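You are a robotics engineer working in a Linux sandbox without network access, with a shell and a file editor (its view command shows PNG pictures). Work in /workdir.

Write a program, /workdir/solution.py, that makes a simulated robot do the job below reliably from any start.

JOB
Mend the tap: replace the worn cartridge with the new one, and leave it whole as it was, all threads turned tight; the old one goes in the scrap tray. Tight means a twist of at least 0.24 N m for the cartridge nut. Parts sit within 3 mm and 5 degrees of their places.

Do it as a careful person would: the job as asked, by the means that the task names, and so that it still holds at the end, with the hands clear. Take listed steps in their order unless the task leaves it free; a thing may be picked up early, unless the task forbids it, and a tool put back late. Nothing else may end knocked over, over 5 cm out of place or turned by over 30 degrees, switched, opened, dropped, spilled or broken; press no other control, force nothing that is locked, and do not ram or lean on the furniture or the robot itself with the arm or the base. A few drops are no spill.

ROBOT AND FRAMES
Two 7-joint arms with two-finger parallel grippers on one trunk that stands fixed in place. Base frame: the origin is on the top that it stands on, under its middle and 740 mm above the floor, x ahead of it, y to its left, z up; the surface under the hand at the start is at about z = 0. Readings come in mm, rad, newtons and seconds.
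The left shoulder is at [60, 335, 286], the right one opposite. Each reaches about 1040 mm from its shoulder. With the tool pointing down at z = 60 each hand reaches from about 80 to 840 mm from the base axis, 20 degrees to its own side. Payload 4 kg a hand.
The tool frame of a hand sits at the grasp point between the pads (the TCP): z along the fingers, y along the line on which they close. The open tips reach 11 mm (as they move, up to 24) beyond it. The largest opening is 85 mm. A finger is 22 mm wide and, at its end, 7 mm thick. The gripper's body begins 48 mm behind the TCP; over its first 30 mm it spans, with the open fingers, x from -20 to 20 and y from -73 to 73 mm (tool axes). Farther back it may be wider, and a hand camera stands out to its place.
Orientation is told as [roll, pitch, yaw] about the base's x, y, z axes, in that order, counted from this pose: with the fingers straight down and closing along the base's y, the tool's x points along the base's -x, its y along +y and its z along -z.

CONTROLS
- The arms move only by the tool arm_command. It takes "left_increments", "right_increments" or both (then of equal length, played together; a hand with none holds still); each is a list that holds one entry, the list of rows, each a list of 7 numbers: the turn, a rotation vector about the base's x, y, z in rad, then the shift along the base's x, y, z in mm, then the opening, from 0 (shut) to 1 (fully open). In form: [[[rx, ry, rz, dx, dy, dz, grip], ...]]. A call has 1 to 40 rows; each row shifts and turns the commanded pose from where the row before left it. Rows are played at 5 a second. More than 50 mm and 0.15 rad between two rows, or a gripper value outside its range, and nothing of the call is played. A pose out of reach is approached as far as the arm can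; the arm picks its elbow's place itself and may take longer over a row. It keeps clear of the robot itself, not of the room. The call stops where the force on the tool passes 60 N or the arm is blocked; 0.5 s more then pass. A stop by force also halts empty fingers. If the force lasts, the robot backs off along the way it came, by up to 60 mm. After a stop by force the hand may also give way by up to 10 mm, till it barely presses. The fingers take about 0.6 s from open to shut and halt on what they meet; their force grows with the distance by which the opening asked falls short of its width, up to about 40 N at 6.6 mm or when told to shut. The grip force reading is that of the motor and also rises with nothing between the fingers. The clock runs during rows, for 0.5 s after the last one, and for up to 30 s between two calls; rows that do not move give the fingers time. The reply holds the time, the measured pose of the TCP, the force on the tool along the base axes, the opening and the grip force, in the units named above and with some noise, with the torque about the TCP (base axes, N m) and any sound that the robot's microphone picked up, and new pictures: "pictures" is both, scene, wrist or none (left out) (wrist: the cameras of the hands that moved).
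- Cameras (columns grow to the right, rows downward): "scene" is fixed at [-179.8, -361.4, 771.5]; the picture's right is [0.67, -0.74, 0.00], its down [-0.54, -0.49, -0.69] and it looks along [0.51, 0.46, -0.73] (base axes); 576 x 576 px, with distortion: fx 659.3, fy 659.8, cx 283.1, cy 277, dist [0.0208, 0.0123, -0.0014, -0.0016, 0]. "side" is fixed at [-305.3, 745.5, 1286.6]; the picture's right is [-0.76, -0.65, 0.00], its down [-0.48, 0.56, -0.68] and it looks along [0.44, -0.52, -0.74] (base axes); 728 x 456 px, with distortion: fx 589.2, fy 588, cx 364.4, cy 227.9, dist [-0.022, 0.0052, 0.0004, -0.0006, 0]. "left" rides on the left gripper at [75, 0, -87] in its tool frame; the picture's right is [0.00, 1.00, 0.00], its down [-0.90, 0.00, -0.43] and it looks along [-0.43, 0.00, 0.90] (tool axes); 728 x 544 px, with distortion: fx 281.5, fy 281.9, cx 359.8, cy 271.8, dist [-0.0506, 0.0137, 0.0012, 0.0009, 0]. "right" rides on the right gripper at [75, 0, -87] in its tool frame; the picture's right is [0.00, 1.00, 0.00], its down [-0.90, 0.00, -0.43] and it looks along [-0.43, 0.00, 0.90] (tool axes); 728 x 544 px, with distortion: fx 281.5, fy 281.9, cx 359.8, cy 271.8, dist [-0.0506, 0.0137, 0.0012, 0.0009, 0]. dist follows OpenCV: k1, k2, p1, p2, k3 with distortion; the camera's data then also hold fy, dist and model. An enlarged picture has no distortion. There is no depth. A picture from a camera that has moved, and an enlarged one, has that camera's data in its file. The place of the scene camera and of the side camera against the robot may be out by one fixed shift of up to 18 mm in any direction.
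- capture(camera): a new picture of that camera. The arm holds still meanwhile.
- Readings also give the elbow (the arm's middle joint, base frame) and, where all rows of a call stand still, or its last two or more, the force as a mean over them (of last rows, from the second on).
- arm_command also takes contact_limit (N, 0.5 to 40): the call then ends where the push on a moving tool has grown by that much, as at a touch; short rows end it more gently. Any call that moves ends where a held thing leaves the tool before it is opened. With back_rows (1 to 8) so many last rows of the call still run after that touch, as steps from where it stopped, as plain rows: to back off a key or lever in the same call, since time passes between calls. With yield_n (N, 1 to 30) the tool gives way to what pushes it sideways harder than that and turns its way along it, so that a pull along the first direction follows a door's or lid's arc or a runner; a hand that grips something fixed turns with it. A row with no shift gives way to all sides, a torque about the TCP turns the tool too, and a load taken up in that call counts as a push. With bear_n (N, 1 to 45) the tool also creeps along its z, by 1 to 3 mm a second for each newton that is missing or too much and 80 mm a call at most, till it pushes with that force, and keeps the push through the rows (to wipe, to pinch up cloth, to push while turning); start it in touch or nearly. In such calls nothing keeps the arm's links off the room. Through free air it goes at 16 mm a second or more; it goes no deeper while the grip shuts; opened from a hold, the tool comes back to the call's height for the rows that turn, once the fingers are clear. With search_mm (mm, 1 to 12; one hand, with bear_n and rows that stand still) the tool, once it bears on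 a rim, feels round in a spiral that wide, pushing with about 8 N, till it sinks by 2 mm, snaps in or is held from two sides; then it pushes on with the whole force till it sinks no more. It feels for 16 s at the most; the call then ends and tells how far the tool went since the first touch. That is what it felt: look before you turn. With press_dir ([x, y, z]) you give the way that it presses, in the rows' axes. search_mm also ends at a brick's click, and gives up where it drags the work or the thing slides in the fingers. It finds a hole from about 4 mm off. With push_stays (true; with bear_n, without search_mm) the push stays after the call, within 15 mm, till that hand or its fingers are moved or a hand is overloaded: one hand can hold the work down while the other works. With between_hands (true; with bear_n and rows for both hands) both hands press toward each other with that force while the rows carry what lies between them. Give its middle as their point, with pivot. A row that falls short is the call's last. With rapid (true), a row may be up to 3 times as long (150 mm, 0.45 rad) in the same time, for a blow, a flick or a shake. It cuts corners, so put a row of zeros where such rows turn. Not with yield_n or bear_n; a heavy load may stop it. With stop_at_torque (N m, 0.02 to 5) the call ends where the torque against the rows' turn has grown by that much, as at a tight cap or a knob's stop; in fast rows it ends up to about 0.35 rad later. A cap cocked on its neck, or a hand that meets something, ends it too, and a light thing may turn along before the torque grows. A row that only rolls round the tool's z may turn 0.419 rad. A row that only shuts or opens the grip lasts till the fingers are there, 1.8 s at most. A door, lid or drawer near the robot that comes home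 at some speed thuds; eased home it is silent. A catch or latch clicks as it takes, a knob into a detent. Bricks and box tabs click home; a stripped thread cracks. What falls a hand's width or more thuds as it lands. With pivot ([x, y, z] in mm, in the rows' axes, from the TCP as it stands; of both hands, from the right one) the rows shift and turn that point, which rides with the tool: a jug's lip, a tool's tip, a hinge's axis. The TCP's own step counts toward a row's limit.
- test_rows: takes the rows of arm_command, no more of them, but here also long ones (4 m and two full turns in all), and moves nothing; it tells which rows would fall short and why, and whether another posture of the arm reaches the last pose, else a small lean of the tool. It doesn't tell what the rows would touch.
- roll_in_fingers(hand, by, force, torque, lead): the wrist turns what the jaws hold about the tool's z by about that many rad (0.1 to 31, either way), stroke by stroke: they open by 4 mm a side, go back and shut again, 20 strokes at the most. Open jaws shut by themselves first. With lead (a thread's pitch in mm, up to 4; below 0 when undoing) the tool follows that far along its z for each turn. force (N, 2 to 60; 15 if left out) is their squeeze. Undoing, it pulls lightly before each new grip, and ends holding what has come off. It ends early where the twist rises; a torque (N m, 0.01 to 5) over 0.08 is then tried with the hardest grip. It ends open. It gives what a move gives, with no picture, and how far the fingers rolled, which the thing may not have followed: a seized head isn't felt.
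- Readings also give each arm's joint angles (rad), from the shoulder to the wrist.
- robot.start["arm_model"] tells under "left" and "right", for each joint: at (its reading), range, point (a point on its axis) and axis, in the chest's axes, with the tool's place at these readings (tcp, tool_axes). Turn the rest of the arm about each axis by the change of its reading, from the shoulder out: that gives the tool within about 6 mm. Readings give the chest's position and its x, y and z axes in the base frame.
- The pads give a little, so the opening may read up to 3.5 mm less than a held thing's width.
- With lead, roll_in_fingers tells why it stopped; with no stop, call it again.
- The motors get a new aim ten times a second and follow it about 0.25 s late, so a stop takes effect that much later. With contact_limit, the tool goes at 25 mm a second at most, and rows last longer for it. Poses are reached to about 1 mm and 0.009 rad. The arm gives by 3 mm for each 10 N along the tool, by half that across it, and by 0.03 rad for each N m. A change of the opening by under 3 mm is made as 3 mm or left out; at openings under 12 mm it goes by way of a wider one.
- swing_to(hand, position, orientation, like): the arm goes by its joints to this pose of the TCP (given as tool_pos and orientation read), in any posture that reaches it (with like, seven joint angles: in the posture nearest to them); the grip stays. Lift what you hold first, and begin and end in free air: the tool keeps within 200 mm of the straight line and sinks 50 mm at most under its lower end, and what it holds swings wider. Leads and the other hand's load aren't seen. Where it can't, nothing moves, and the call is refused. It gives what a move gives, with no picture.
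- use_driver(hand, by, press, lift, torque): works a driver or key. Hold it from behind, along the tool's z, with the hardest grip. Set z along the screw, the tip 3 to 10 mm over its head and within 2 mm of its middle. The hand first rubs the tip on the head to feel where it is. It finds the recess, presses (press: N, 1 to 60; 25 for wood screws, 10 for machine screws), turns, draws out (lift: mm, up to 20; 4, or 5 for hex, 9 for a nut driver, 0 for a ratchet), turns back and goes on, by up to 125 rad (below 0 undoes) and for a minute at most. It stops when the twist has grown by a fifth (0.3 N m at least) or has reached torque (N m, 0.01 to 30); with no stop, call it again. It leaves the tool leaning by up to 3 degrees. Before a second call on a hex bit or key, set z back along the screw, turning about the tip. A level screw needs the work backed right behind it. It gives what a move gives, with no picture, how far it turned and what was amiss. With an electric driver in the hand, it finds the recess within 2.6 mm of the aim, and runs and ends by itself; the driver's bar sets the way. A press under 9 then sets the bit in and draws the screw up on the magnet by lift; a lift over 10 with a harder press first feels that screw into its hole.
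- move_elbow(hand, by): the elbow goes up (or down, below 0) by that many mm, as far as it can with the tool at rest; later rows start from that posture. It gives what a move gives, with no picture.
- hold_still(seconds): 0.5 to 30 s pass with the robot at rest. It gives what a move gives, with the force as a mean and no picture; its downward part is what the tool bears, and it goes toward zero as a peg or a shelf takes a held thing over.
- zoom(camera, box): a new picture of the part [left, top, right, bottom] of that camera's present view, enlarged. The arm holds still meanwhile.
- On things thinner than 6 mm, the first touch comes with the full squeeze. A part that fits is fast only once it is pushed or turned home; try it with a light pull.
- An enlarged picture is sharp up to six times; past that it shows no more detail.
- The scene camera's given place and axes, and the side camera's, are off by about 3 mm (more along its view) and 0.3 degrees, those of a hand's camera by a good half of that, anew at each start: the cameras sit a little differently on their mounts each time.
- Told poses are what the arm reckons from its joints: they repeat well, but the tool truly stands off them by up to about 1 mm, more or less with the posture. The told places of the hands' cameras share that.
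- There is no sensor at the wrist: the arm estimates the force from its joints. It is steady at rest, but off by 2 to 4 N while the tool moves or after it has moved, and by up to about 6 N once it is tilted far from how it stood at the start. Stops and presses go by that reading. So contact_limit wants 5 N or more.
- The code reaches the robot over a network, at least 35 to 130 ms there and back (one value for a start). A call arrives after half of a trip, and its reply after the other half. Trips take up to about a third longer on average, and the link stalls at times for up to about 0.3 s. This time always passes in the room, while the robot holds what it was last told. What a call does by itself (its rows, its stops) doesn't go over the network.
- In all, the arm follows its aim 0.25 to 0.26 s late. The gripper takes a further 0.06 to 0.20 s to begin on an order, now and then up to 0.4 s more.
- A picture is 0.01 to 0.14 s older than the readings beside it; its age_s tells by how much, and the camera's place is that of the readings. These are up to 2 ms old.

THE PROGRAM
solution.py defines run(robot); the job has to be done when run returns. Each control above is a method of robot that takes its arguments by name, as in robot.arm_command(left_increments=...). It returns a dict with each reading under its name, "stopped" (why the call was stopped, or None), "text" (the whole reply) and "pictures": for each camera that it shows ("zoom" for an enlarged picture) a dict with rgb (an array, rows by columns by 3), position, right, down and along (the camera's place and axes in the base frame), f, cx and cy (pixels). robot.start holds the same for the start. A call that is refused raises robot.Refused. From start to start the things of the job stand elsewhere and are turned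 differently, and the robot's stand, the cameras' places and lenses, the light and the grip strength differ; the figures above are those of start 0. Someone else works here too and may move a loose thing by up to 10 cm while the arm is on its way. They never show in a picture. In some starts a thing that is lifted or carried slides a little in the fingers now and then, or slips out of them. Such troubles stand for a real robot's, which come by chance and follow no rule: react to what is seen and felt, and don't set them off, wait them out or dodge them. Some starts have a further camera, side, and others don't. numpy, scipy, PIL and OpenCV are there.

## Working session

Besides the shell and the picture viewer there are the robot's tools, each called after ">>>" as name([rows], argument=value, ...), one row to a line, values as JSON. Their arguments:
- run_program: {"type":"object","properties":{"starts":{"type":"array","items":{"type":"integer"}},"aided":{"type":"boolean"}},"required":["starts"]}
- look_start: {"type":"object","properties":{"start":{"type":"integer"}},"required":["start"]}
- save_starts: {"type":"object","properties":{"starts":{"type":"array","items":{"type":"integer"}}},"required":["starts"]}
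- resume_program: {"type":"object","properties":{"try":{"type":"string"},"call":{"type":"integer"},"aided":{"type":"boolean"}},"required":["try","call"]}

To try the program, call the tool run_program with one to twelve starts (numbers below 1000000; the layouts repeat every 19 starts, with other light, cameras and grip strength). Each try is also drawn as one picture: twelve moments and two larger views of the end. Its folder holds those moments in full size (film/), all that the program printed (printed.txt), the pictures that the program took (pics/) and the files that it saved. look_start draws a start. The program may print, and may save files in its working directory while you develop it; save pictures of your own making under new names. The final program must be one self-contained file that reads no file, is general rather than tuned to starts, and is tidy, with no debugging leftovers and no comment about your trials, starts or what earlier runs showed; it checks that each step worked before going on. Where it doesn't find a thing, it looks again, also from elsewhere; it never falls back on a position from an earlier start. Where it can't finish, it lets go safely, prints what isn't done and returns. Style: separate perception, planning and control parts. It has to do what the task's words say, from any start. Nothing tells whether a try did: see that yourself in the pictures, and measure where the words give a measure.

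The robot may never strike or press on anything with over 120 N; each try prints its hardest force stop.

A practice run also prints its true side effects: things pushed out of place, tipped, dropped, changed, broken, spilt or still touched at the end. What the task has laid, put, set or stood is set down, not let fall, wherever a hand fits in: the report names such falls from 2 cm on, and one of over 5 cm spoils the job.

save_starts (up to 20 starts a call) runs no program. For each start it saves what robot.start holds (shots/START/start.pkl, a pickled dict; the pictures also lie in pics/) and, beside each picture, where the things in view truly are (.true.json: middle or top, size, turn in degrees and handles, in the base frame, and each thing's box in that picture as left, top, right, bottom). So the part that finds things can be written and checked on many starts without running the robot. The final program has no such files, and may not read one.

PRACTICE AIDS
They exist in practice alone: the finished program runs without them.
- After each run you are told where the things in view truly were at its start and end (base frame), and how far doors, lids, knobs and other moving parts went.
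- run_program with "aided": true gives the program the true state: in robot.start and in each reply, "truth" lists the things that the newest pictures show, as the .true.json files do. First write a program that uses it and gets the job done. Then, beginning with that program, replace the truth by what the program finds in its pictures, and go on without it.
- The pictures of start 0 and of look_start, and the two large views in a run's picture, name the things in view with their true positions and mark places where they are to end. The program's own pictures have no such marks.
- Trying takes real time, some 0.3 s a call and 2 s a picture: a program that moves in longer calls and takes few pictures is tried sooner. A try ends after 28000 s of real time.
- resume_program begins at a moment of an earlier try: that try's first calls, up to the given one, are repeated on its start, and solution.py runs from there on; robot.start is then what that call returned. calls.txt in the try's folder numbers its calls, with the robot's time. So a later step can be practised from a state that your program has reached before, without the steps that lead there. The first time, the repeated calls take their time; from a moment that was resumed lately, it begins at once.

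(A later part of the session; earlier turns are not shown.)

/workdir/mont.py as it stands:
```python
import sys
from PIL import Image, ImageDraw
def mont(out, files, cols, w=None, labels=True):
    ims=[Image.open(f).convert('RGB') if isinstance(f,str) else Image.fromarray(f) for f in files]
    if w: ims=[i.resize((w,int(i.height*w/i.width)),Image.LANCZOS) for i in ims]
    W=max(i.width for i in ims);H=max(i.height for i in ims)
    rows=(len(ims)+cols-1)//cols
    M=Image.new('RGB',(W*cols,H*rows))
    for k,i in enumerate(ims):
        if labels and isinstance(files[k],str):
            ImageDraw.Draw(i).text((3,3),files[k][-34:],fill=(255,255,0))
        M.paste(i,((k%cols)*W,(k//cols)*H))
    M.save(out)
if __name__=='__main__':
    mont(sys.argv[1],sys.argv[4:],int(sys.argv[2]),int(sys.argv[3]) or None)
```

>>> run_program(starts=[38,39,40,41,42,44,48])

```text
start 38: the program ran to its end; ended at 467 s after 318 calls; force stops 0; side effects: none; picture: runs/031_start38/film.png
truly, at the start (base frame, mm): new cartridge middle [424.0, -115.0, 34.0], turned 140.0 degrees; dome cover middle [320.0, 20.0, 134.0], turned -90.0 degrees; tap lever middle [289.0, 20.0, 160.0], turned -90.0 degrees; scrap top [146.0, -55.0, 4.0], turned -48.0 degrees; pine offcut middle [660.0, -340.0, 10.0], turned -91.0 degrees
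truly, at the end (base frame, mm): new cartridge middle [320.0, 20.0, 121.0], turned -90.0 degrees; cartridge nut middle [320.0, 20.0, 130.0], turned -116.0 degrees; dome cover middle [320.0, 20.0, 134.0], turned -95.0 degrees; tap lever middle [289.0, 20.0, 160.0], turned -90.0 degrees; worn cartridge middle [145.0, -56.0, 38.0], turned -94.0 degrees; scrap top [146.0, -55.0, 4.0], turned -48.0 degrees; scrap tray middle [146.0, -55.0, 15.0], turned -48.0 degrees; leaflet middle [658.0, 216.0, 133.0], turned -86.0 degrees
The tap is mended.
real 757s cpu 32s calls 239 mem 457 MB

start 39: the program ran to its end; ended at 619 s after 430 calls; force stops 0; side effects: none; picture: runs/031_start39/film.png
truly, at the start (base frame, mm): new cartridge middle [299.0, -90.0, 34.0], turned -72.0 degrees; dome cover middle [320.0, 120.0, 134.0], turned -90.0 degrees; tap lever middle [289.0, 120.0, 160.0], turned -90.0 degrees; scrap top [179.0, 18.0, 4.0], turned -92.0 degrees
truly, at the end (base frame, mm): new cartridge middle [320.0, 120.0, 121.0], turned -91.0 degrees; cartridge nut middle [159.0, 200.0, 8.0], turned -60.0 degrees; dome cover middle [499.0, -120.0, 9.0], turned -120.0 degrees; tap lever middle [410.0, -277.0, 16.0], turned -94.0 degrees; worn cartridge middle [178.0, 19.0, 38.0], turned -89.0 degrees; scrap top [179.0, 18.0, 4.0], turned -92.0 degrees; scrap tray middle [179.0, 18.0, 15.0], turned -92.0 degrees
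Trying again: the fingers did not close on the cartridge nut as they should.
Trying again: the cartridge nut has slipped out of the fingers.
Could not screw the nut tight: it did not work in 10 tries.
real 941s cpu 79s calls 295 mem 467 MB

start 40: the program ran to its end; ended at 526 s after 315 calls; force stops 0; side effects: none; picture: runs/031_start40/film.png
truly, at the start (base frame, mm): new cartridge middle [555.0, -47.0, 34.0], turned 108.0 degrees; dome cover middle [320.0, 120.0, 134.0], turned -90.0 degrees; tap lever middle [289.0, 120.0, 160.0], turned -90.0 degrees; scrap top [188.0, -75.0, 4.0], turned -111.0 degrees; leaflet middle [650.0, 306.0, 133.0], turned -85.0 degrees; scrap tray middle [188.0, -75.0, 15.0], turned -111.0 degrees
truly, at the end (base frame, mm): new cartridge middle [320.0, 120.0, 121.0], turned -90.0 degrees; dome cover middle [320.0, 120.0, 134.0], turned -90.0 degrees; tap lever middle [289.0, 121.0, 160.0], turned -91.0 degrees; worn cartridge middle [189.0, -76.0, 38.0], turned -111.0 degrees; scrap top [188.0, -75.0, 4.0], turned -111.0 degrees; scrap tray middle [188.0, -75.0, 15.0], turned -111.0 degrees; leaflet middle [650.0, 306.0, 133.0], turned -85.0 degrees
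The tap is mended.
real 799s cpu 30s calls 237 mem 448 MB

start 41: the program ran to its end; ended at 554 s after 367 calls; force stops 1, the hardest at 62 N; side effects: none; picture: runs/031_start41/film.png
truly, at the start (base frame, mm): new cartridge middle [441.0, -275.0, 34.0], turned 19.0 degrees; dome cover middle [354.0, -184.0, 134.0], turned -45.0 degrees; tap lever middle [331.0, -206.0, 160.0], turned -45.0 degrees; scrap top [264.0, -486.0, 4.0], turned -63.0 degrees; leaflet middle [390.0, 123.0, 133.0], turned -31.0 degrees; scrap tray middle [264.0, -486.0, 15.0], turned -63.0 degrees
truly, at the end (base frame, mm): new cartridge middle [473.0, -584.0, 34.0], turned -120.0 degrees; cartridge nut middle [473.0, -584.0, 43.0], turned -52.0 degrees; dome cover middle [594.0, -485.0, 9.0], turned -90.0 degrees; tap lever middle [423.0, -444.0, 16.0], turned -90.0 degrees; worn cartridge middle [264.0, -485.0, 38.0], turned -64.0 degrees; scrap top [264.0, -486.0, 4.0], turned -63.0 degrees; leaflet middle [390.0, 123.0, 133.0], turned -31.0 degrees
Trying again: the cartridge nut has slipped out of the fingers.
Trying again: the cartridge nut has slipped out of the fingers.
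Trying again: the cartridge nut can't be put there as it is held.
Could not set it aside: the hand ended 26 mm and 0.01 rad from its aim.
Could not set it aside: the hand ended 26 mm and 0.00 rad from its aim.
Trying again: stopped in row 18 (left hand): the arm was blocked (hand on the other arm); the commanded pose is now the measured one.
Trying again: stopped in row 7 (left hand): the arm was blocked (hand on the other arm); the commanded pose is now the measured one.
Trying again: stopped in row 7 (left hand): the arm was blocked (hand on the other arm); the commanded pose is now the measured one.
Trying again: stopped in row 6 (left hand): the arm was blocked (hand on the other arm); the commanded pose is now the measured one.
Trying again: stopped in row 6 (left hand): the arm was blocked (hand on the other arm); the commanded pose is now the measured one.
Trying again: stopped in row 6 (right hand): the arm was blocked (hand on the other arm); the commanded pose is now the measured one.
Trying again: stopped in row 6 (right hand): the arm was blocked (hand on the other arm); the commanded pose is now the measured one.
Trying again: stopped in row 6 (right hand): the arm was blocked (hand on the other arm); the commanded pose is now the measured one.
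Could not screw the nut tight: it did not work in 10 tries.
real 835s cpu 57s calls 236 mem 457 MB

start 42: the program ran to its end; ended at 508 s after 319 calls; force stops 0; side effects: none; picture: runs/031_start42/film.png
truly, at the start (base frame, mm): new cartridge middle [499.0, -266.0, 34.0], turned 74.0 degrees; dome cover middle [270.0, -30.0, 134.0], turned -90.0 degrees; tap lever middle [239.0, -30.0, 160.0], turned -90.0 degrees; scrap top [53.0, -142.0, 4.0], turned -105.0 degrees; leaflet middle [582.0, 164.0, 133.0], turned -79.0 degrees; pine offcut middle [610.0, -390.0, 10.0], turned -91.0 degrees
truly, at the end (base frame, mm): new cartridge middle [270.0, -30.0, 121.0], turned -89.0 degrees; dome cover middle [270.0, -30.0, 134.0], turned -89.0 degrees; tap lever middle [239.0, -31.0, 160.0], turned -89.0 degrees; worn cartridge middle [53.0, -140.0, 38.0], turned -58.0 degrees; scrap top [53.0, -142.0, 4.0], turned -105.0 degrees; scrap tray middle [53.0, -142.0, 15.0], turned -105.0 degrees; leaflet middle [582.0, 164.0, 133.0], turned -79.0 degrees
The tap is mended.
real 794s cpu 40s calls 241 mem 465 MB

start 44: the program ran to its end; ended at 483 s after 324 calls; force stops 0; side effects: none; picture: runs/031_start44/film.png
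truly, at the start (base frame, mm): new cartridge middle [272.0, -8.0, 34.0], turned -170.0 degrees; dome cover middle [320.0, 120.0, 134.0], turned -90.0 degrees; tap lever middle [289.0, 120.0, 160.0], turned -90.0 degrees; scrap top [194.0, -139.0, 4.0], turned -63.0 degrees; leaflet middle [563.0, 340.0, 133.0], turned -83.0 degrees
truly, at the end (base frame, mm): new cartridge middle [320.0, 120.0, 121.0], turned -91.0 degrees; dome cover middle [320.0, 120.0, 134.0], turned -91.0 degrees; tap lever middle [289.0, 121.0, 160.0], turned -91.0 degrees; worn cartridge middle [195.0, -141.0, 38.0], turned -105.0 degrees; scrap top [194.0, -139.0, 4.0], turned -63.0 degrees; leaflet middle [563.0, 340.0, 133.0], turned -83.0 degrees; scrap tray middle [194.0, -139.0, 15.0], turned -63.0 degrees
The tap is mended.
real 757s cpu 32s calls 244 mem 462 MB

start 48: the program ran to its end; ended at 497 s after 320 calls; force stops 0; side effects: none; picture: runs/031_start48/film.png
truly, at the start (base frame, mm): new cartridge middle [347.0, 77.0, 34.0], turned -86.0 degrees; dome cover middle [320.0, 220.0, 134.0], turned -90.0 degrees; tap lever middle [289.0, 220.0, 160.0], turned -90.0 degrees; scrap top [44.0, 169.0, 4.0], turned -79.0 degrees; leaflet middle [606.0, 405.0, 133.0], turned -100.0 degrees
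truly, at the end (base frame, mm): new cartridge middle [320.0, 220.0, 121.0], turned -89.0 degrees; dome cover middle [320.0, 220.0, 134.0], turned -91.0 degrees; tap lever middle [289.0, 221.0, 160.0], turned -92.0 degrees; worn cartridge middle [46.0, 167.0, 38.0], turned -122.0 degrees; scrap top [44.0, 169.0, 4.0], turned -79.0 degrees; leaflet middle [606.0, 405.0, 133.0], turned -100.0 degrees; scrap tray middle [44.0, 169.0, 15.0], turned -79.0 degrees
The tap is mended.
real 762s cpu 32s calls 239 mem 450 MB
```

```bash
cd /workdir; awk '/== step 5/{f=1} f' runs/031_start39/log.txt | cut -c1-215 | sed 's/ q\[[^]]*\]//' | head -130
```

```text
== step 5 done (put in the new cartridge) call 201 t=302
  grasp ('NUT', ('w34 p0 c0.0', '(181.64 140.67 29.37|y-90.2 t0.0)')) [0.4s]
    t307 r arm_ {} (180.38 141.09 89.38|y-90.0 t0.0) w60.5 F[0.  0.  1.6]  
    t308 r arm_ {} (180.48 140.99 89.48|y-90.1 t0.0) w50.4 F[0.2 0.2 1.5]  
  #24 standing NUT (181.38 140.89 0.00|y29.8 t0.0) s=0.80  [0.2s]
    t310 r arm_ {} (180.81 140.97 61.57|y-89.9 t0.2) w50.4 F[-0.7  0.1  0.8]  
    t312 r arm_ {'contact_limit': 9} (181.41 141.37 29.36|y-89.9 t0.1) w50.4 F[-1.6  0.3  0.7]  
    t312 r arm_ {} (181.73 141.28 29.57|y-90.6 t0.3) w50.4 F[-1.1  0.4  0.5]  
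    t313 r arm_ {} (180.91 140.57 29.46|y-89.9 t0.1) w50.4 F[-0.1  0.5  0.5]  
    t314 r arm_ {} (181.91 140.07 29.56|y-89.9 t0.1) w0.0 F[-0.2  0.3  1.1]  
Trying again: the fingers did not close on the cartridge nut as they should.
    t316 r arm_ {} (181.91 140.07 29.56|y-89.9 t0.1) w29.9 F[0.  0.3 1.3]  
    t317 r arm_ {} (181.51 140.47 89.86|y-89.9 t0.0) w29.9 F[0.5 0.6 0.9]  
    t319 r arm_ {} (181.51 140.37 89.56|y-89.9 t0.0) w85.0 F[0.3 0.3 0.5]  
    t324 r arm_ {} (182.46 137.82 144.56|y118.4 t0.0) w85.0 F[-0.5  0.5  1.3]  
    t330 r arm_ {} (180.27 143.52 145.42|y-104.0 t0.3) w85.0 F[0.1 0.  0.3]  
    t334 r arm_ {} (180.72 139.58 144.31|y10.7 t0.0) w85.0 F[-0.9 -0.3  0.5]  
  #25 anyhow NUT (214.05 136.50 23.36|y173.4 t111.0) s=0.01  [3.4s]
    t339 r move {'by': 300} (180.50 139.94 144.96|y10.5 t0.1) w85.0 F[-0.2  0.5  1.1]  ['right hand out of reach, approached as far as the arm can: row 1']
    t342 r arm_ {} (318.84 118.20 331.06|y17.9 t0.2) w85.0 F[-0.1 -0.1 -0.2]  
    t347 r arm_ {} (321.80 121.99 330.32|y-119.1 t0.4) w85.0 F[-0.8 -2.1  1. ]  
    t352 r arm_ {} (318.36 116.43 331.02|y102.9 t0.2) w85.0 F[-0.1  0.   1.4]  
    t357 r arm_ {} (170.49 168.01 144.39|y143.2 t0.2) w85.0 F[0.6 0.6 0.2]  
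    t361 r arm_ {} (229.21 229.94 146.30|y-106.4 t0.0) w85.0 F[-0.5  0.5  0.8]  
    t365 r arm_ {} (228.34 227.00 143.98|y8.0 t0.0) w85.0 F[-0.4 -0.4  0.6]  
  #26 anyhow NUT (168.21 227.50 0.25|y32.8 t0.3) s=0.67  [0.6s]
  grasp ('NUT', None) [2.2s]
  parking (96, [(160, 200, 2.6), (180, 260, 2.9), (280, -100, 3.3)]) [0.2s]
  grasp ('NUT', ('w34 p15 c0.0', '(168.44 222.75 28.74|y-87.2 t165.0)')) [0.1s]
    t373 r arm_ {} (169.25 208.70 87.52|y-87.3 t165.0) w85.0 F[ 0.1  0.4 -0.4]  
    t374 r arm_ {} (169.25 208.30 87.31|y-87.3 t165.1) w50.4 F[-0.3  0.3  0. ]  
  #27 standing NUT (168.16 227.33 0.00|y32.5 t0.0) s=0.73  [0.2s]
    t376 r arm_ {} (169.37 215.35 59.48|y-87.3 t164.7) w50.4 F[-0.3  1.   0.8]  
    t378 r arm_ {'contact_limit': 9} (168.36 221.75 28.58|y-87.3 t165.0) w50.4 F[-0.7  0.6  0.7]  
    t379 r arm_ {} (168.37 222.15 28.68|y-87.6 t165.1) w50.4 F[-0.5  0.1  1.1]  
    t379 r arm_ {} (168.47 222.25 28.48|y-87.6 t165.1) w50.4 F[-0.7  0.   1.2]  
    t381 r arm_ {} (168.57 222.15 28.38|y-87.6 t165.1) w34.0 F[-0.9  0.   1.1]  
    t384 r arm_ {} (169.07 222.95 88.98|y-87.6 t165.0) w0.0 F[0.2 1.5 2.1] stopped in row 10 (right hand): the held thing left the tool; the commanded pose is now the mea
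Trying again: the cartridge nut has slipped out of the fingers.
    t385 r arm_ {} (168.77 223.05 88.98|y-87.6 t165.1) w29.9 F[0.6 1.5 2.1]  
    t387 r arm_ {} (170.57 207.85 147.28|y-87.6 t165.0) w29.9 F[-0.2  0.7  0.7]  
    t388 r arm_ {} (169.77 207.25 147.08|y-87.6 t165.0) w85.0 F[0.3 1.  1.3]  
    t394 r arm_ {} (169.88 165.75 144.66|y143.4 t0.0) w85.0 F[1.2 1.2 0.6]  
    t398 r arm_ {} (227.79 229.01 144.97|y-106.5 t0.0) w85.0 F[-1.5 -0.1  0.4]  
    t402 r arm_ {} (228.38 226.23 145.02|y8.0 t0.4) w85.0 F[-0.3  0.9  1.4]  
  #28 anyhow NUT (173.20 217.21 0.25|y101.6 t0.5) s=0.69  [0.7s]
  grasp ('NUT', None) [2.4s]
  parking (96, [(160, 200, 2.6), (180, 260, 2.9), (280, -100, 3.3)]) [0.2s]
  grasp ('NUT', ('w34 p15 c0.0', '(174.16 212.56 28.74|y-78.4 t165.0)')) [0.1s]
    t410 r arm_ {} (177.83 198.37 86.42|y-78.0 t164.8) w85.0 F[ 0.5  1.  -0.2]  
    t411 r arm_ {} (177.73 198.17 86.42|y-78.0 t164.8) w50.4 F[ 0.5  0.6 -0.4]  
  #29 standing NUT (173.14 216.88 0.00|y101.4 t0.0) s=0.73  [0.2s]
    t412 r arm_ {} (175.69 204.07 60.09|y-78.8 t165.2) w50.4 F[1.  0.6 1.3]  
    t414 r arm_ {'contact_limit': 9} (174.09 212.77 28.30|y-78.8 t165.1) w50.4 F[0.6 1.7 0.2]  
    t415 r arm_ {} (175.08 212.26 29.20|y-78.5 t164.8) w50.4 F[-0.9  1.7  0.9]  
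    t416 r arm_ {} (173.59 211.77 27.89|y-78.4 t165.2) w50.4 F[-1.5  1.5  1.7]  
    t417 r arm_ {} (173.59 212.07 28.99|y-78.5 t165.2) w34.0 F[-1.5  0.4  3.4]  
    t420 r arm_ {} (173.59 212.27 88.29|y-78.5 t165.2) w34.0 F[0.3 1.1 0.5]  
  #30 held NUT (172.78 216.96 59.80|y101.3 t0.0) s=0.73 moved [ 0.31  0.03 -0.65] [ 0.01 -0.13  0.07] [0.3s]
  parking (96, [(160, 200, 2.6), (180, 260, 2.9), (280, -100, 3.3)]) [0.1s]
    t423 r arm_ {} (159.99 179.62 86.00|y-90.2 t164.9) w34.0 F[-0.3  0.1  0.3]  
    t425 r arm_ {} (160.68 195.12 40.79|y-89.5 t165.3) w34.0 F[ 0.   1.1 -0.1]  
  #31 held NUT (161.08 200.20 12.25|y90.3 t0.2) s=0.75 moved [-0.09  0.02  0.1 ] [ 0.   -0.11 -0.1 ] [0.3s]
    t426 r arm_ {} (159.86 194.96 40.76|y-90.1 t164.9) w34.0 F[0.1 0.8 1.3]  
    t427 r arm_ {} (159.85 195.16 40.86|y-89.7 t164.9) w34.0 F[0.2 1.6 1. ]  
    t429 r arm_ {'contact_limit': 6} (160.04 195.66 28.76|y-89.6 t165.1) w34.0 F[0.5 0.5 1.4] stopped in row 8 (right hand): the force on the tool changed by as much as w
  lower_to 0.36 (160.19 200.56 0.36|y90.2 t0.0) [2.9s]
    t430 r arm_ {} (159.94 195.66 28.66|y-89.6 t165.1) w49.9 F[0.6 1.  1.1]  
    t432 r arm_ {} (160.24 179.36 86.66|y-89.6 t165.1) w50.4 F[-0.5  0.3  0.3]  
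  #32 standing NUT (159.65 200.75 0.00|y90.3 t0.0) s=0.74  [0.2s]
  grasp ('NUT', None) [3.0s]
  parking (96, [(160, 200, 2.6), (180, 260, 2.9), (280, -100, 3.3)]) [0.1s]
  grasp ('NUT', ('w34 p15 c0.0', '(159.68 196.00 28.74|y-89.7 t165.0)')) [0.1s]
    t437 r arm_ {} (159.63 180.84 86.98|y-89.7 t164.9) w49.9 F[ 0.6  0.3 -0.5]  
    t438 r arm_ {} (159.63 180.83 86.88|y-89.7 t164.8) w49.9 F[ 0.5  0.3 -0.3]  
  #33 standing NUT (159.59 200.59 0.00|y90.3 t0.0) s=0.74  [0.2s]
    t439 r arm_ {} (159.38 187.08 59.64|y-89.6 t165.4) w49.9 F[ 1.  -0.2  0.4]  
    t441 r arm_ {'contact_limit': 9} (159.09 196.98 28.85|y-89.9 t164.8) w49.9 F[-0.9  0.4 -0.1]  
    t442 r arm_ {} (159.99 195.18 29.05|y-89.9 t164.8) w49.9 F[-0.3  0.3  0.1]  
    t443 r arm_ {} (159.78 195.88 27.85|y-89.4 t165.2) w49.9 F[-0.4  1.6  0.3]  
    t445 r arm_ {} (159.78 195.88 28.35|y-89.4 t165.2) w34.0 F[-0.5  1.9  0.7]  
    t447 r arm_ {} (159.78 195.98 88.45|y-89.4 t165.2) w34.0 F[-0.5  0.3  0.4]  
  #34 held NUT (160.23 201.36 60.93|y90.7 t0.2) s=0.73 moved [ 0.43  0.04 -0.19] [ 0.02 -0.3  -0.46] [0.3s]
  parking (96, [(160, 200, 2.6), (180, 260, 2.9), (280, -100, 3.3)]) [0.1s]
    t449 r arm_ {} (160.69 179.41 85.58|y-90.1 t165.0) w34.0 F[-0.6  1.2 -0.7]  
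    t451 r arm_ {} (159.89 195.11 40.49|y-90.6 t164.9) w34.0 F[-0.5 -0.6  0.7]  
  #35 held NUT (159.32 200.35 12.19|y89.7 t0.2) s=0.72 moved [-0.06  0.02  0.07] [ 0.01 -0.06 -0.05] [0.3s]
    t453 r arm_ {} (159.20 194.60 39.81|y-89.8 t164.5) w34.0 F[-0.4  0.8  0.1]  
    t453 r arm_ {} (160.12 195.51 40.60|y-90.5 t165.0) w34.0 F[-1.   0.7  1.1]  
    t456 r arm_ {'contact_limit': 6} (161.32 195.80 28.69|y-90.5 t164.9) w34.0 F[-1.5 -0.1  3.7]  
  lower_to 0.59 (161.47 200.93 0.59|y89.8 t0.0) [2.1s]
    t457 r arm_ {} (161.32 195.80 28.59|y-90.5 t164.9) w49.9 F[-1.3  0.9  0.2]  
    t458 r arm_ {} (161.01 179.30 84.10|y-90.1 t164.6) w50.4 F[ 0.2 -0.5 -0.3]  
  #36 standing NUT (161.70 200.64 0.00|y89.7 t0.0) s=0.75  [0.2s]
  grasp ('NUT', None) [3.6s]
  parking (96, [(160, 200, 2.6), (180, 260, 2.9), (280, -100, 3.3)]) [0.1s]
  grasp ('NUT', ('w34 p15 c0.0', '(161.67 195.89 28.74|y-90.3 t165.0)')) [0.1s]
    t464 r arm_ {} (161.66 180.77 86.25|y-90.1 t165.1) w49.9 F[-0.7 -0.5 -0.8]  
    t465 r arm_ {} (161.66 180.87 86.55|y-90.1 t165.1) w49.9 F[-0.8 -0.4 -1. ]  
  #37 standing NUT (161.89 200.40 0.00|y89.7 t0.0) s=0.73  [0.2s]
    t466 r arm_ {} (161.66 187.45 58.86|y-90.6 t164.9) w49.9 F[-0.4  0.7  1.8]  
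    t468 r arm_ {'contact_limit': 9} (161.45 195.85 29.16|y-90.1 t164.8) w49.9 F[-1.1  0.1  0.6]  
    t469 r arm_ {} (161.37 195.56 29.35|y-90.7 t165.4) w49.9 F[-1.1  0.5  0.9]  
    t470 r arm_ {} (162.35 195.35 28.46|y-90.1 t164.8) w49.9 F[-0.5  0.8  1.2]  
    t471 r arm_ {} (162.35 195.45 28.46|y-90.1 t164.8) w34.0 F[-0.8  0.5  1.3]  
    t474 r arm_ {} (162.95 195.65 89.26|y-90.1 t164.8) w34.0 F[ 0.7  1.1 -0.1]  
  #38 held NUT (163.11 200.66 61.22|y90.1 t0.1) s=0.73 moved [ 0.4   0.03 -0.91] [ 0.01 -0.26 -0.48] [0.3s]
  parking (96, [(160, 200, 2.6), (180, 260, 2.9), (280, -100, 3.3)]) [0.1s]
    t476 r arm_ {} (160.05 178.99 84.60|y-90.2 t164.8) w34.0 F[ 0.   0.5 -0.9]  
    t478 r arm_ {} (158.95 195.49 39.41|y-90.2 t164.3) w34.0 F[-1.1  0.4  0. ]  
  #39 held NUT (158.74 200.72 12.09|y90.2 t0.0) s=0.72 moved [-0.09  0.01  0.09] [ 0.01 -0.1  -0.06] [0.3s]
    t479 r arm_ {} (160.66 195.28 40.83|y-90.6 t164.6) w34.0 F[-1.5  1.4 -0.7]  
    t480 r arm_ {} (159.85 194.77 39.43|y-90.1 t164.5) w34.0 F[-1.2  0.7  0.2]  
    t482 r arm_ {'contact_limit': 6} (159.95 194.47 28.03|y-90.1 t164.4) w34.0 F[-0.2 -0.8  5.3]  
  lower_to 0.06 (159.88 199.67 0.48|y90.2 t0.0) [1.9s]
    t483 r arm_ {} (159.95 194.27 27.93|y-90.1 t164.4) w49.9 F[-0.2  0.   1.7]  
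    t485 r arm_ {} (160.86 178.78 84.03|y-90.5 t164.4) w49.9 F[-0.1  0.2  1. ]  
  #40 standing NUT (160.24 199.74 0.00|y90.3 t0.0) s=0.74  [0.2s]
  grasp ('NUT', None) [2.9s]
  parking (96, [(160, 200, 2.6), (180, 260, 2.9), (280, -100, 3.3)]) [0.1s]
  grasp ('NUT', ('w34 p15 c0.0', '(160.26 194.99 28.74|y-89.7 t165.0)')) [0.1s]
    t490 r arm_ {} (160.15 179.10 86.21|y-89.4 t165.1) w49.9 F[-0.8  0.3  0.1]  
    t490 r arm_ {} (160.15 179.30 86.51|y-89.4 t165.1) w49.9 F[-0.7  0.2  0. ]  
  #41 standing NUT (160.33 199.81 0.00|y90.2 t0.0) s=0.73  [0.2s]
    t492 r arm_ {} (160.01 186.85 59.52|y-89.9 t164.8) w49.9 F[-0.7  0.6  1.5]  
    t494 r arm_ {'contact_limit': 9} (160.41 195.15 28.82|y-89.9 t164.8) w49.9 F[0.9 0.9 0.6]  
    t496 r arm_ {} (160.31 195.05 28.92|y-89.9 t164.8) w34.0 F[0.9 1.1 0.5]  
    t498 r arm_ {} (160.01 195.65 89.02|y-89.9 t164.8) w34.0 F[ 0.3 -0.1 -0.5]  
  #42 held NUT (160.01 200.43 60.59|y89.9 t0.0) s=0.73 moved [ 0.11  0.03 -0.38] [-0.01 -0.04  0.38] [0.3s]
  parking (96, [(160, 200, 2.6), (180, 260, 2.9), (280, -100, 3.3)]) [0.1s]
```

```bash
cd /workdir; grep "survey\|parking" runs/031_start39/log.txt | cut -c1-330 | head -8; echo; awk '/== step 5/{f=1} f' runs/031_start41/log.txt | cut -c1-300 | sed 's/ q\[[^]]*\]//' | head -90
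```

```text
  survey ('right', '(320.11 120.27 0.00|y-0.3 t0.0)', {'SPOUT': '(320.11 120.27 0.00|y-34.3 t0.0)', 'BLOCK': '(389.30 -110.03 0.00|y179.8 t0.0)', 'LEAFLET': '(491.23 349.76 0.00|y-90.6 t0.0)', 'TRAY': '(177.93 18.28 -0.00|y87.9 t0.0)', 'NEW': '(298.98 -89.44 0.00|y18.2 t0.0)'}) [119.0s]
  parking (66, [(160, 200, 2.6), (440, -280, 2.6), (420, -340, 2.9)]) [0.1s]
  parking (66, [(160, 200, 2.6), (440, -280, 2.6), (420, -340, 2.9)]) [0.1s]
  parking (96, [(160, 200, 2.6), (180, 260, 2.9), (500, -120, 3.1)]) [0.2s]
  parking (96, [(160, 200, 2.6), (180, 260, 2.9), (500, -120, 3.1)]) [0.2s]
  parking (96, [(160, 200, 2.6), (180, 260, 2.9), (180, 140, 3.3)]) [0.2s]
  parking (96, [(160, 200, 2.6), (180, 260, 2.9), (180, 140, 3.3)]) [0.1s]
  parking (96, [(160, 200, 2.6), (180, 260, 2.9), (280, -100, 3.3)]) [0.2s]

== step 5 done (put in the new cartridge) call 199 t=301
  grasp ('NUT', ('w34 p0 c0.0', '(473.99 -582.94 29.37|y149.6 t0.0)')) [0.3s]
    t307 r arm_ {} (474.01 -583.82 89.24|y149.7 t0.0) w60.0 F[ 1.6  0.7 -0.1]  
    t308 r arm_ {} (473.71 -583.52 88.94|y149.7 t0.0) w50.0 F[ 1.5  1.  -0.1]  
  #22 standing NUT (473.94 -582.87 -0.00|y-30.7 t0.0) s=0.79  [0.2s]
    t309 r arm_ {} (474.80 -582.55 61.01|y149.6 t0.0) w50.0 F[ 0.9 -0.1  0.3]  
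    t311 r arm_ {'contact_limit': 9} (473.80 -582.95 30.41|y149.1 t0.0) w50.0 F[0.1 1.6 2.2]  
    t312 r arm_ {} (473.40 -582.15 29.11|y149.1 t0.0) w50.0 F[1.2 0.9 1.9]  
    t312 r arm_ {} (474.30 -583.35 29.41|y149.1 t0.0) w50.0 F[1.  1.5 1.9]  
    t314 r arm_ {} (474.30 -583.35 29.21|y149.1 t0.0) w34.0 F[1.2 1.3 2. ]  
    t316 r arm_ {} (474.10 -583.25 89.71|y149.1 t0.0) w0.0 F[0.  1.3 0.2] stopped in row 10 (right hand): the held thing left the tool; the commanded pose is now the measured 
Trying again: the cartridge nut has slipped out of the fingers.
    t317 r arm_ {} (474.30 -583.25 89.81|y149.1 t0.0) w30.0 F[-0.1  1.3  0. ]  
    t319 r arm_ {} (474.20 -583.35 150.31|y149.1 t0.0) w30.0 F[0.1 0.8 1. ]  
    t320 r arm_ {} (474.40 -583.35 150.21|y149.1 t0.0) w85.0 F[0.3 0.9 0.9]  
    t325 r arm_ {} (473.38 -584.00 144.80|y11.6 t0.0) w85.0 F[1.5 1.5 0.9]  
    t327 r move {'by': 300} (473.34 -583.83 144.79|y11.6 t0.0) w85.0 F[ 1.6 -0.5 -0.8]  ['right hand out of reach, approached as far as the arm can: row 1']
    t332 r arm_ {} (473.78 -583.58 144.69|y148.9 t0.0) w85.0 F[ 0.8  0.2 -1.3]  
    t336 r arm_ {} (473.53 -582.08 144.71|y-96.2 t0.0) w85.0 F[ 1.6  1.9 -1.9]  
  #23 anyhow NUT (473.86 -583.69 0.14|y-90.5 t0.2) s=0.66  [0.6s]
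  grasp ('NUT', ('w34 p0 c0.0', '(473.86 -583.69 29.37|y89.5 t0.0)')) [0.3s]
    t339 r move {'by': 300} (473.64 -581.80 145.36|y-96.4 t0.0) w85.0 F[ 1.   0.5 -0.9]  ['right hand out of reach, approached as far as the arm can: row 1']
    t345 r arm_ {} (473.28 -584.71 88.36|y89.8 t0.2) w85.0 F[ 2.3 -0.7 -1.1]  
    t346 r arm_ {} (473.28 -584.50 89.36|y89.8 t0.2) w50.4 F[ 2.3 -0.4 -1.6]  
  #24 standing NUT (473.75 -583.90 -0.00|y-90.9 t0.0) s=0.76  [0.4s]
    t347 r arm_ {} (474.48 -584.54 61.11|y89.1 t0.0) w50.4 F[ 0.4  0.2 -0.3]  
    t349 r arm_ {'contact_limit': 9} (473.78 -583.64 29.51|y89.1 t0.0) w50.4 F[1.9 0.8 0. ]  
    t350 r arm_ {} (473.58 -583.44 29.21|y89.1 t0.0) w34.0 F[ 2.   0.9 -0.1]  
    t353 r arm_ {} (473.28 -583.64 89.91|y89.1 t0.0) w34.0 F[-0.2  0.1 -0.6]  
  #25 held NUT (473.67 -582.81 59.09|y-90.9 t0.0) s=0.73 moved [-0.93 -0.05  1.58] [-0.02 -0.18 -0.16] [0.3s]
    t359 r arm_ {} (352.82 -183.54 212.18|y-135.4 t0.0) w34.0 F[ 2.5  2.  -0.2]  
    t361 r arm_ {} (353.12 -183.34 178.08|y-135.5 t0.0) w34.0 F[2. 1. 0.]  
  #26 held NUT (353.53 -183.51 139.41|y44.5 t0.0) s=0.74 moved [ 0.18 -0.01  7.78] [-0.    0.34  0.23] [0.3s]
    t362 r arm_ {} (353.49 -183.93 186.19|y-135.0 t0.0) w34.0 F[ 0.9  1.7 -1.5]  
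  #27 held NUT (353.05 -183.69 148.01|y45.0 t0.0) s=0.78 moved [ 0.02 -0.   -0.  ] [-0.    0.    0.01] [0.3s]
    t363 r arm_ {} (353.30 -183.52 186.48|y-134.9 t0.6) w34.0 F[ 0.9  0.7 -2.5]  
    t364 r arm_ {} (352.89 -183.32 186.08|y-135.3 t0.1) w34.0 F[1.3 1.  0.3]  
    t366 r arm_ {'contact_limit': 6} (353.30 -183.52 169.48|y-135.2 t0.1) w8.8 F[0.6 0.7 3.1] stopped in row 10 (right hand): the force on the tool changed by as much as was asked; the commanded 
  lower_to 8.91 (352.97 -183.66 130.91|y44.7 t0.0) [3.9s]
    t368 r arm_ {} (353.19 -183.82 185.68|y-135.2 t0.2) w8.8 F[ 0.8  0.8 -2.6]  
Trying again: the cartridge nut can't be put there as it is held.
    t370 r arm_ {} (353.19 -183.62 230.78|y-135.2 t0.2) w8.8 F[ 0.9 -1.1 -1.1]  
  parking (96, [(213, -4, 1.9), (473, -584, 2.4), (413, -584, 2.5)]) [0.2s]
    t374 r arm_ {} (473.86 -584.94 97.88|y150.4 t0.2) w8.8 F[1.2 0.5 0.4]  
    t376 r arm_ {} (476.25 -587.23 76.68|y150.4 t0.5) w8.8 F[-5.9  4.7 48.7]  
Could not set it aside: the hand ended 26 mm and 0.01 rad from its aim.
    t378 r arm_ {} (473.06 -583.85 110.48|y150.0 t0.3) w8.8 F[ 0.5  1.7 -0.5]  
  parking (96, [(213, -4, 1.9), (473, -584, 2.4), (413, -584, 2.5)]) [0.1s]
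    t380 r arm_ {} (472.66 -584.75 99.18|y149.9 t0.3) w8.8 F[ 2.7  2.7 -0.1]  
    t382 r arm_ {} (475.36 -585.34 76.58|y150.4 t0.0) w8.8 F[-10.6   7.7  48.3]  
Could not set it aside: the hand ended 26 mm and 0.00 rad from its aim.
    t383 r arm_ {'contact_limit': 7} (475.66 -585.74 76.78|y150.2 t0.1) w8.8 F[-1.   1.8  3.4] stopped in row 3 (right hand): the force on the tool passed its limit at 62 N (the readings are from 
    t385 r arm_ {} (475.56 -585.84 76.78|y150.2 t0.0) w30.0 F[-0.3  0.9 -0.8]  
    t386 r arm_ {} (476.06 -585.64 135.48|y150.2 t0.0) w30.0 F[ 0.5 -0.8 -1.4]  
    t387 r arm_ {} (476.06 -585.74 135.18|y150.2 t0.0) w85.0 F[ 0.4 -0.9 -1.3]  
    t392 r arm_ {} (475.70 -586.77 145.18|y34.4 t0.0) w85.0 F[ 0.6  0.9 -0.4]  
    t394 r move {'by': 300} (474.88 -585.86 144.80|y34.5 t0.0) w85.0 F[ 0.   1.6 -0.4]  ['right hand out of reach, approached as far as the arm can: row 1']
    t398 r arm_ {} (475.37 -586.09 145.60|y148.7 t0.0) w85.0 F[3.5 0.5 0.1]  
    t403 r arm_ {} (475.40 -585.75 144.85|y-73.2 t0.0) w85.0 F[ 0.4  0.8 -0.6]  
  #28 anyhow NUT (472.28 -583.61 4.84|y122.6 t4.4) s=0.25  [3.9s]
    t408 r move {'by': 300} (475.66 -585.70 144.78|y-73.2 t0.2) w85.0 F[ 0.6  1.  -0.4]  ['right hand out of reach, approached as far as the arm can: row 1']
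    t416 r arm_ {} (356.25 -185.47 329.98|y69.3 t0.3) w85.0 F[ 0.8 -0.7  0.6]  
    t421 r arm_ {} (357.08 -185.04 329.50|y-152.9 t0.1) w85.0 F[0.6 0.5 0.9]  
    t426 r arm_ {} (356.34 -185.10 330.10|y-15.8 t0.1) w85.0 F[ 1.8 -0.1  0.8]  
    t435 r arm_ {} (489.11 -561.07 330.34|y40.2 t0.3) w85.0 F[ 0.8  1.  -0.6]  
    t438 r arm_ {} (478.74 -610.20 145.54|y9.7 t0.0) w85.0 F[-0.5 -0.3 -0.4]  
    t440 r move {'by': 300} (479.33 -609.93 145.51|y9.8 t0.0) w85.0 F[ 1.1  0.3 -0.2]  ['right hand out of reach, approached as far as the arm can: row 1']
    t445 r arm_ {} (479.29 -609.93 144.21|y146.5 t0.1) w85.0 F[2.9 0.9 1.7]  
    t449 r arm_ {} (477.60 -610.16 145.32|y-98.8 t0.0) w85.0 F[3.8 0.3 0.1]  
  #29 anyhow NUT (472.66 -583.45 5.61|y-132.9 t7.9) s=0.25  [4.3s]
    t456 r move {'by': 300} (477.48 -610.14 145.33|y-98.8 t0.0) w85.0 F[2.6 1.8 1.4]  ['right hand out of reach, approached as far as the arm can: row 1']
    t463 r arm_ {} (460.70 -567.91 145.23|y12.5 t0.0) w85.0 F[ 2.7 -0.4 -0.3]  
    t465 r move {'by': 300} (461.16 -567.84 145.56|y12.4 t0.0) w85.0 F[2.3 0.9 0.2]  ['right hand out of reach, approached as far as the arm can: row 1']
    t470 r arm_ {} (461.33 -568.52 144.86|y149.8 t0.0) w85.0 F[0.3 1.3 0.1]  
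    t474 r arm_ {} (460.80 -568.70 144.70|y-95.6 t0.0) w85.0 F[2.2 1.7 0.1]  
  #30 anyhow NUT (454.41 -578.19 24.46|y-12.9 t86.5) s=0.24  [4.0s]
    t480 r move {'by': 300} (460.81 -567.65 144.99|y-95.6 t0.0) w85.0 F[3.1 0.3 0.6]  ['right hand out of reach, approached as far as the arm can: row 1']
    t488 r arm_ {} (496.50 -652.38 144.59|y6.8 t0.3) w85.0 F[ 1.5  1.9 -1.8]  
    t490 r move {'by': 300} (496.62 -652.24 144.77|y7.0 t0.3) w85.0 F[ 0.4  0.8 -1.8]  ['right hand out of reach, approached as far as the arm can: row 1']
    t495 r arm_ {} (496.76 -652.28 144.97|y144.1 t0.2) w85.0 F[2.2 2.1 0.3]  
    t499 r arm_ {} (496.68 -651.79 145.49|y-101.3 t0.3) w85.0 F[2.  0.4 0.6]  
  #31 anyhow NUT (485.33 -625.77 20.53|y9.7 t69.0) s=0.05  [3.9s]
    t505 r move {'by': 300} (496.95 -652.03 145.09|y-101.3 t0.3) w85.0 F[2.2 1.9 0.7]  ['right hand out of reach, approached as far as the arm can: row 1']
    t510 r arm_ {} (357.65 -186.26 330.00|y138.0 t0.6) w85.0 F[1.7 1.7 0.2]  
    t515 r arm_ {} (357.11 -185.88 329.80|y-84.5 t0.1) w85.0 F[ 1.5  1.9 -0.4]  
    t522 r arm_ {} (97.20 81.81 377.29|y-179.0 t172.2) w85.0 F[ 1.6 -1.5  1.6] stopped in row 18 (left hand): the arm was blocked (hand on the other arm); the commanded pose is no 
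Trying again: stopped in row 18 (left hand): the arm was blocked (hand on the other arm); the commanded pose is now the measured one.
    t522 r arm_ {} (98.20 79.83 376.40|y-177.6 t174.0) w85.0 F[ 2.5 -2.8 -0.6]  
    t523 r arm_ {} (98.30 79.14 376.90|y-177.5 t174.1) w85.0 F[ 2.4 -2.7 -1.9]  
    t524 r arm_ {} (98.30 79.24 377.00|y-177.5 t174.1) w85.0 F[ 2.6 -2.9 -1.8]  
```

```bash
cd /workdir; ls runs/031_start41/film runs/031_start41/f*.jpg | tail -32; python3 mont.py m.png 4 450 runs/031_start39/map.png runs/031_start39/film/11*.png runs/031_start41/map.png runs/031_start41/film/0[789]*.png runs/031_start41/film/1[01]*.png
```

```text
runs/031_start41/f14_standing_WORN.jpg
runs/031_start41/f15_held_WORN.jpg
runs/031_start41/f16_held_WORN.jpg
runs/031_start41/f17_standing_WORN.jpg
runs/031_start41/f18_near_NEW.jpg
runs/031_start41/f19_held_NEW.jpg
runs/031_start41/f20_held_NEW.jpg
runs/031_start41/f21_near_NEW.jpg
runs/031_start41/f22_standing_NUT.jpg
runs/031_start41/f23_anyhow_NUT.jpg
runs/031_start41/f24_standing_NUT.jpg
runs/031_start41/f25_held_NUT.jpg
runs/031_start41/f26_held_NUT.jpg
runs/031_start41/f27_held_NUT.jpg
runs/031_start41/f28_anyhow_NUT.jpg
runs/031_start41/f29_anyhow_NUT.jpg
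runs/031_start41/f30_anyhow_NUT.jpg
runs/031_start41/f31_anyhow_NUT.jpg

runs/031_start41/film:
00_0s.png
01_21s.png
02_55s.png
03_87s.png
04_110s.png
05_138s.png
06_171s.png
07_218s.png
08_276s.png
09_364s.png
10_463s.png
11_554s.png
```

View /workdir/m.png

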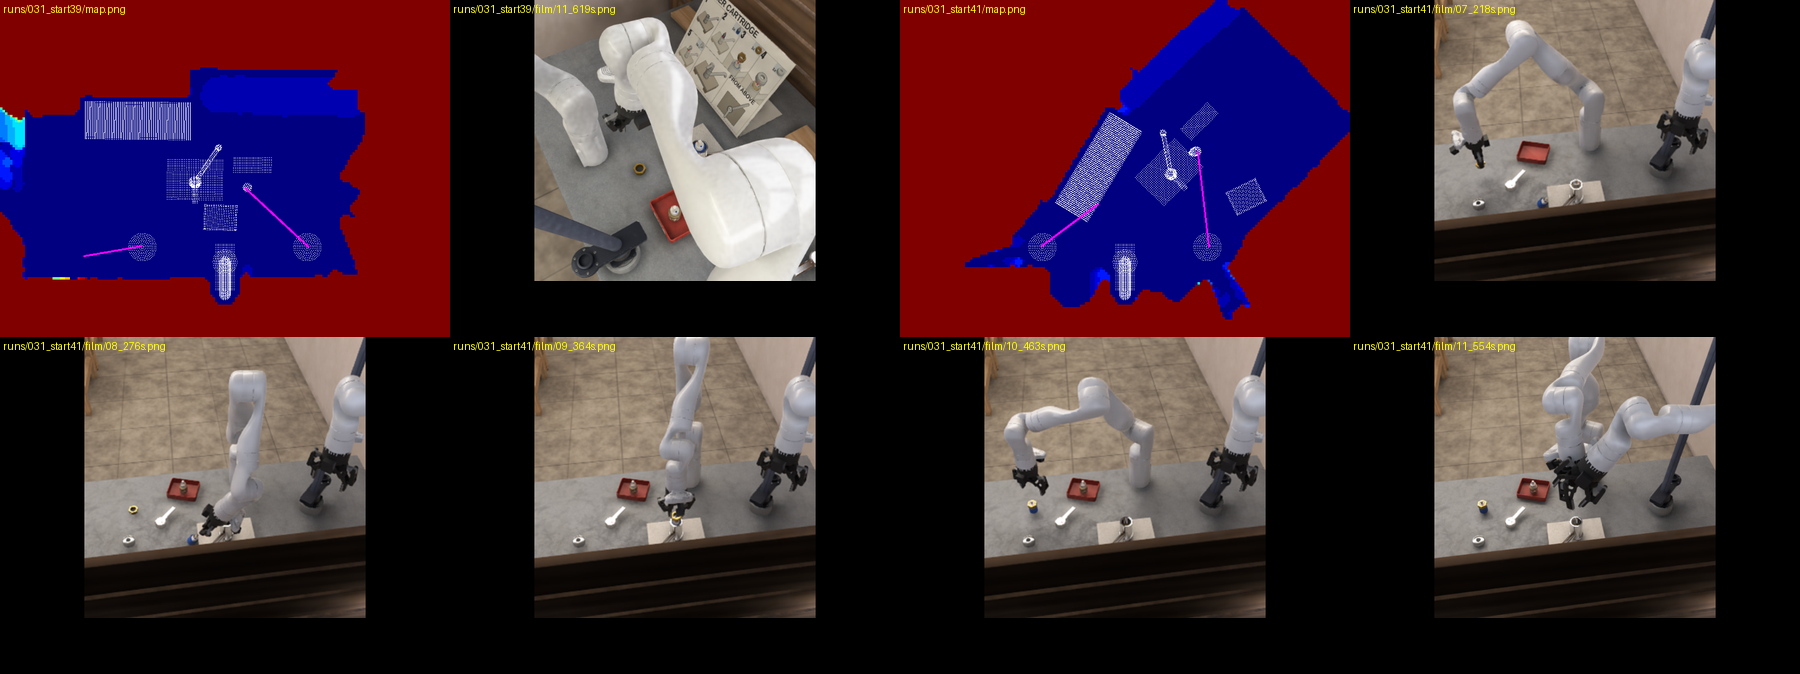

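```bash
cd /workdir; python3 mont.py m2.png 3 600 runs/031_start41/f2[5-7]*.jpg runs/031_start41/f28*.jpg; grep -n "l arm_\|l swin" runs/031_start41/log.txt | cut -c1-200 | head
```

```text
1:    t5 l arm_ {} (231.85 109.15 439.66|y-0.1 t0.1) w85.0 F[ 1.2 -0.9 -0.7] q[ 0.89 -0.08 -0.01  1.51 -0.    1.71  2.24]  
```

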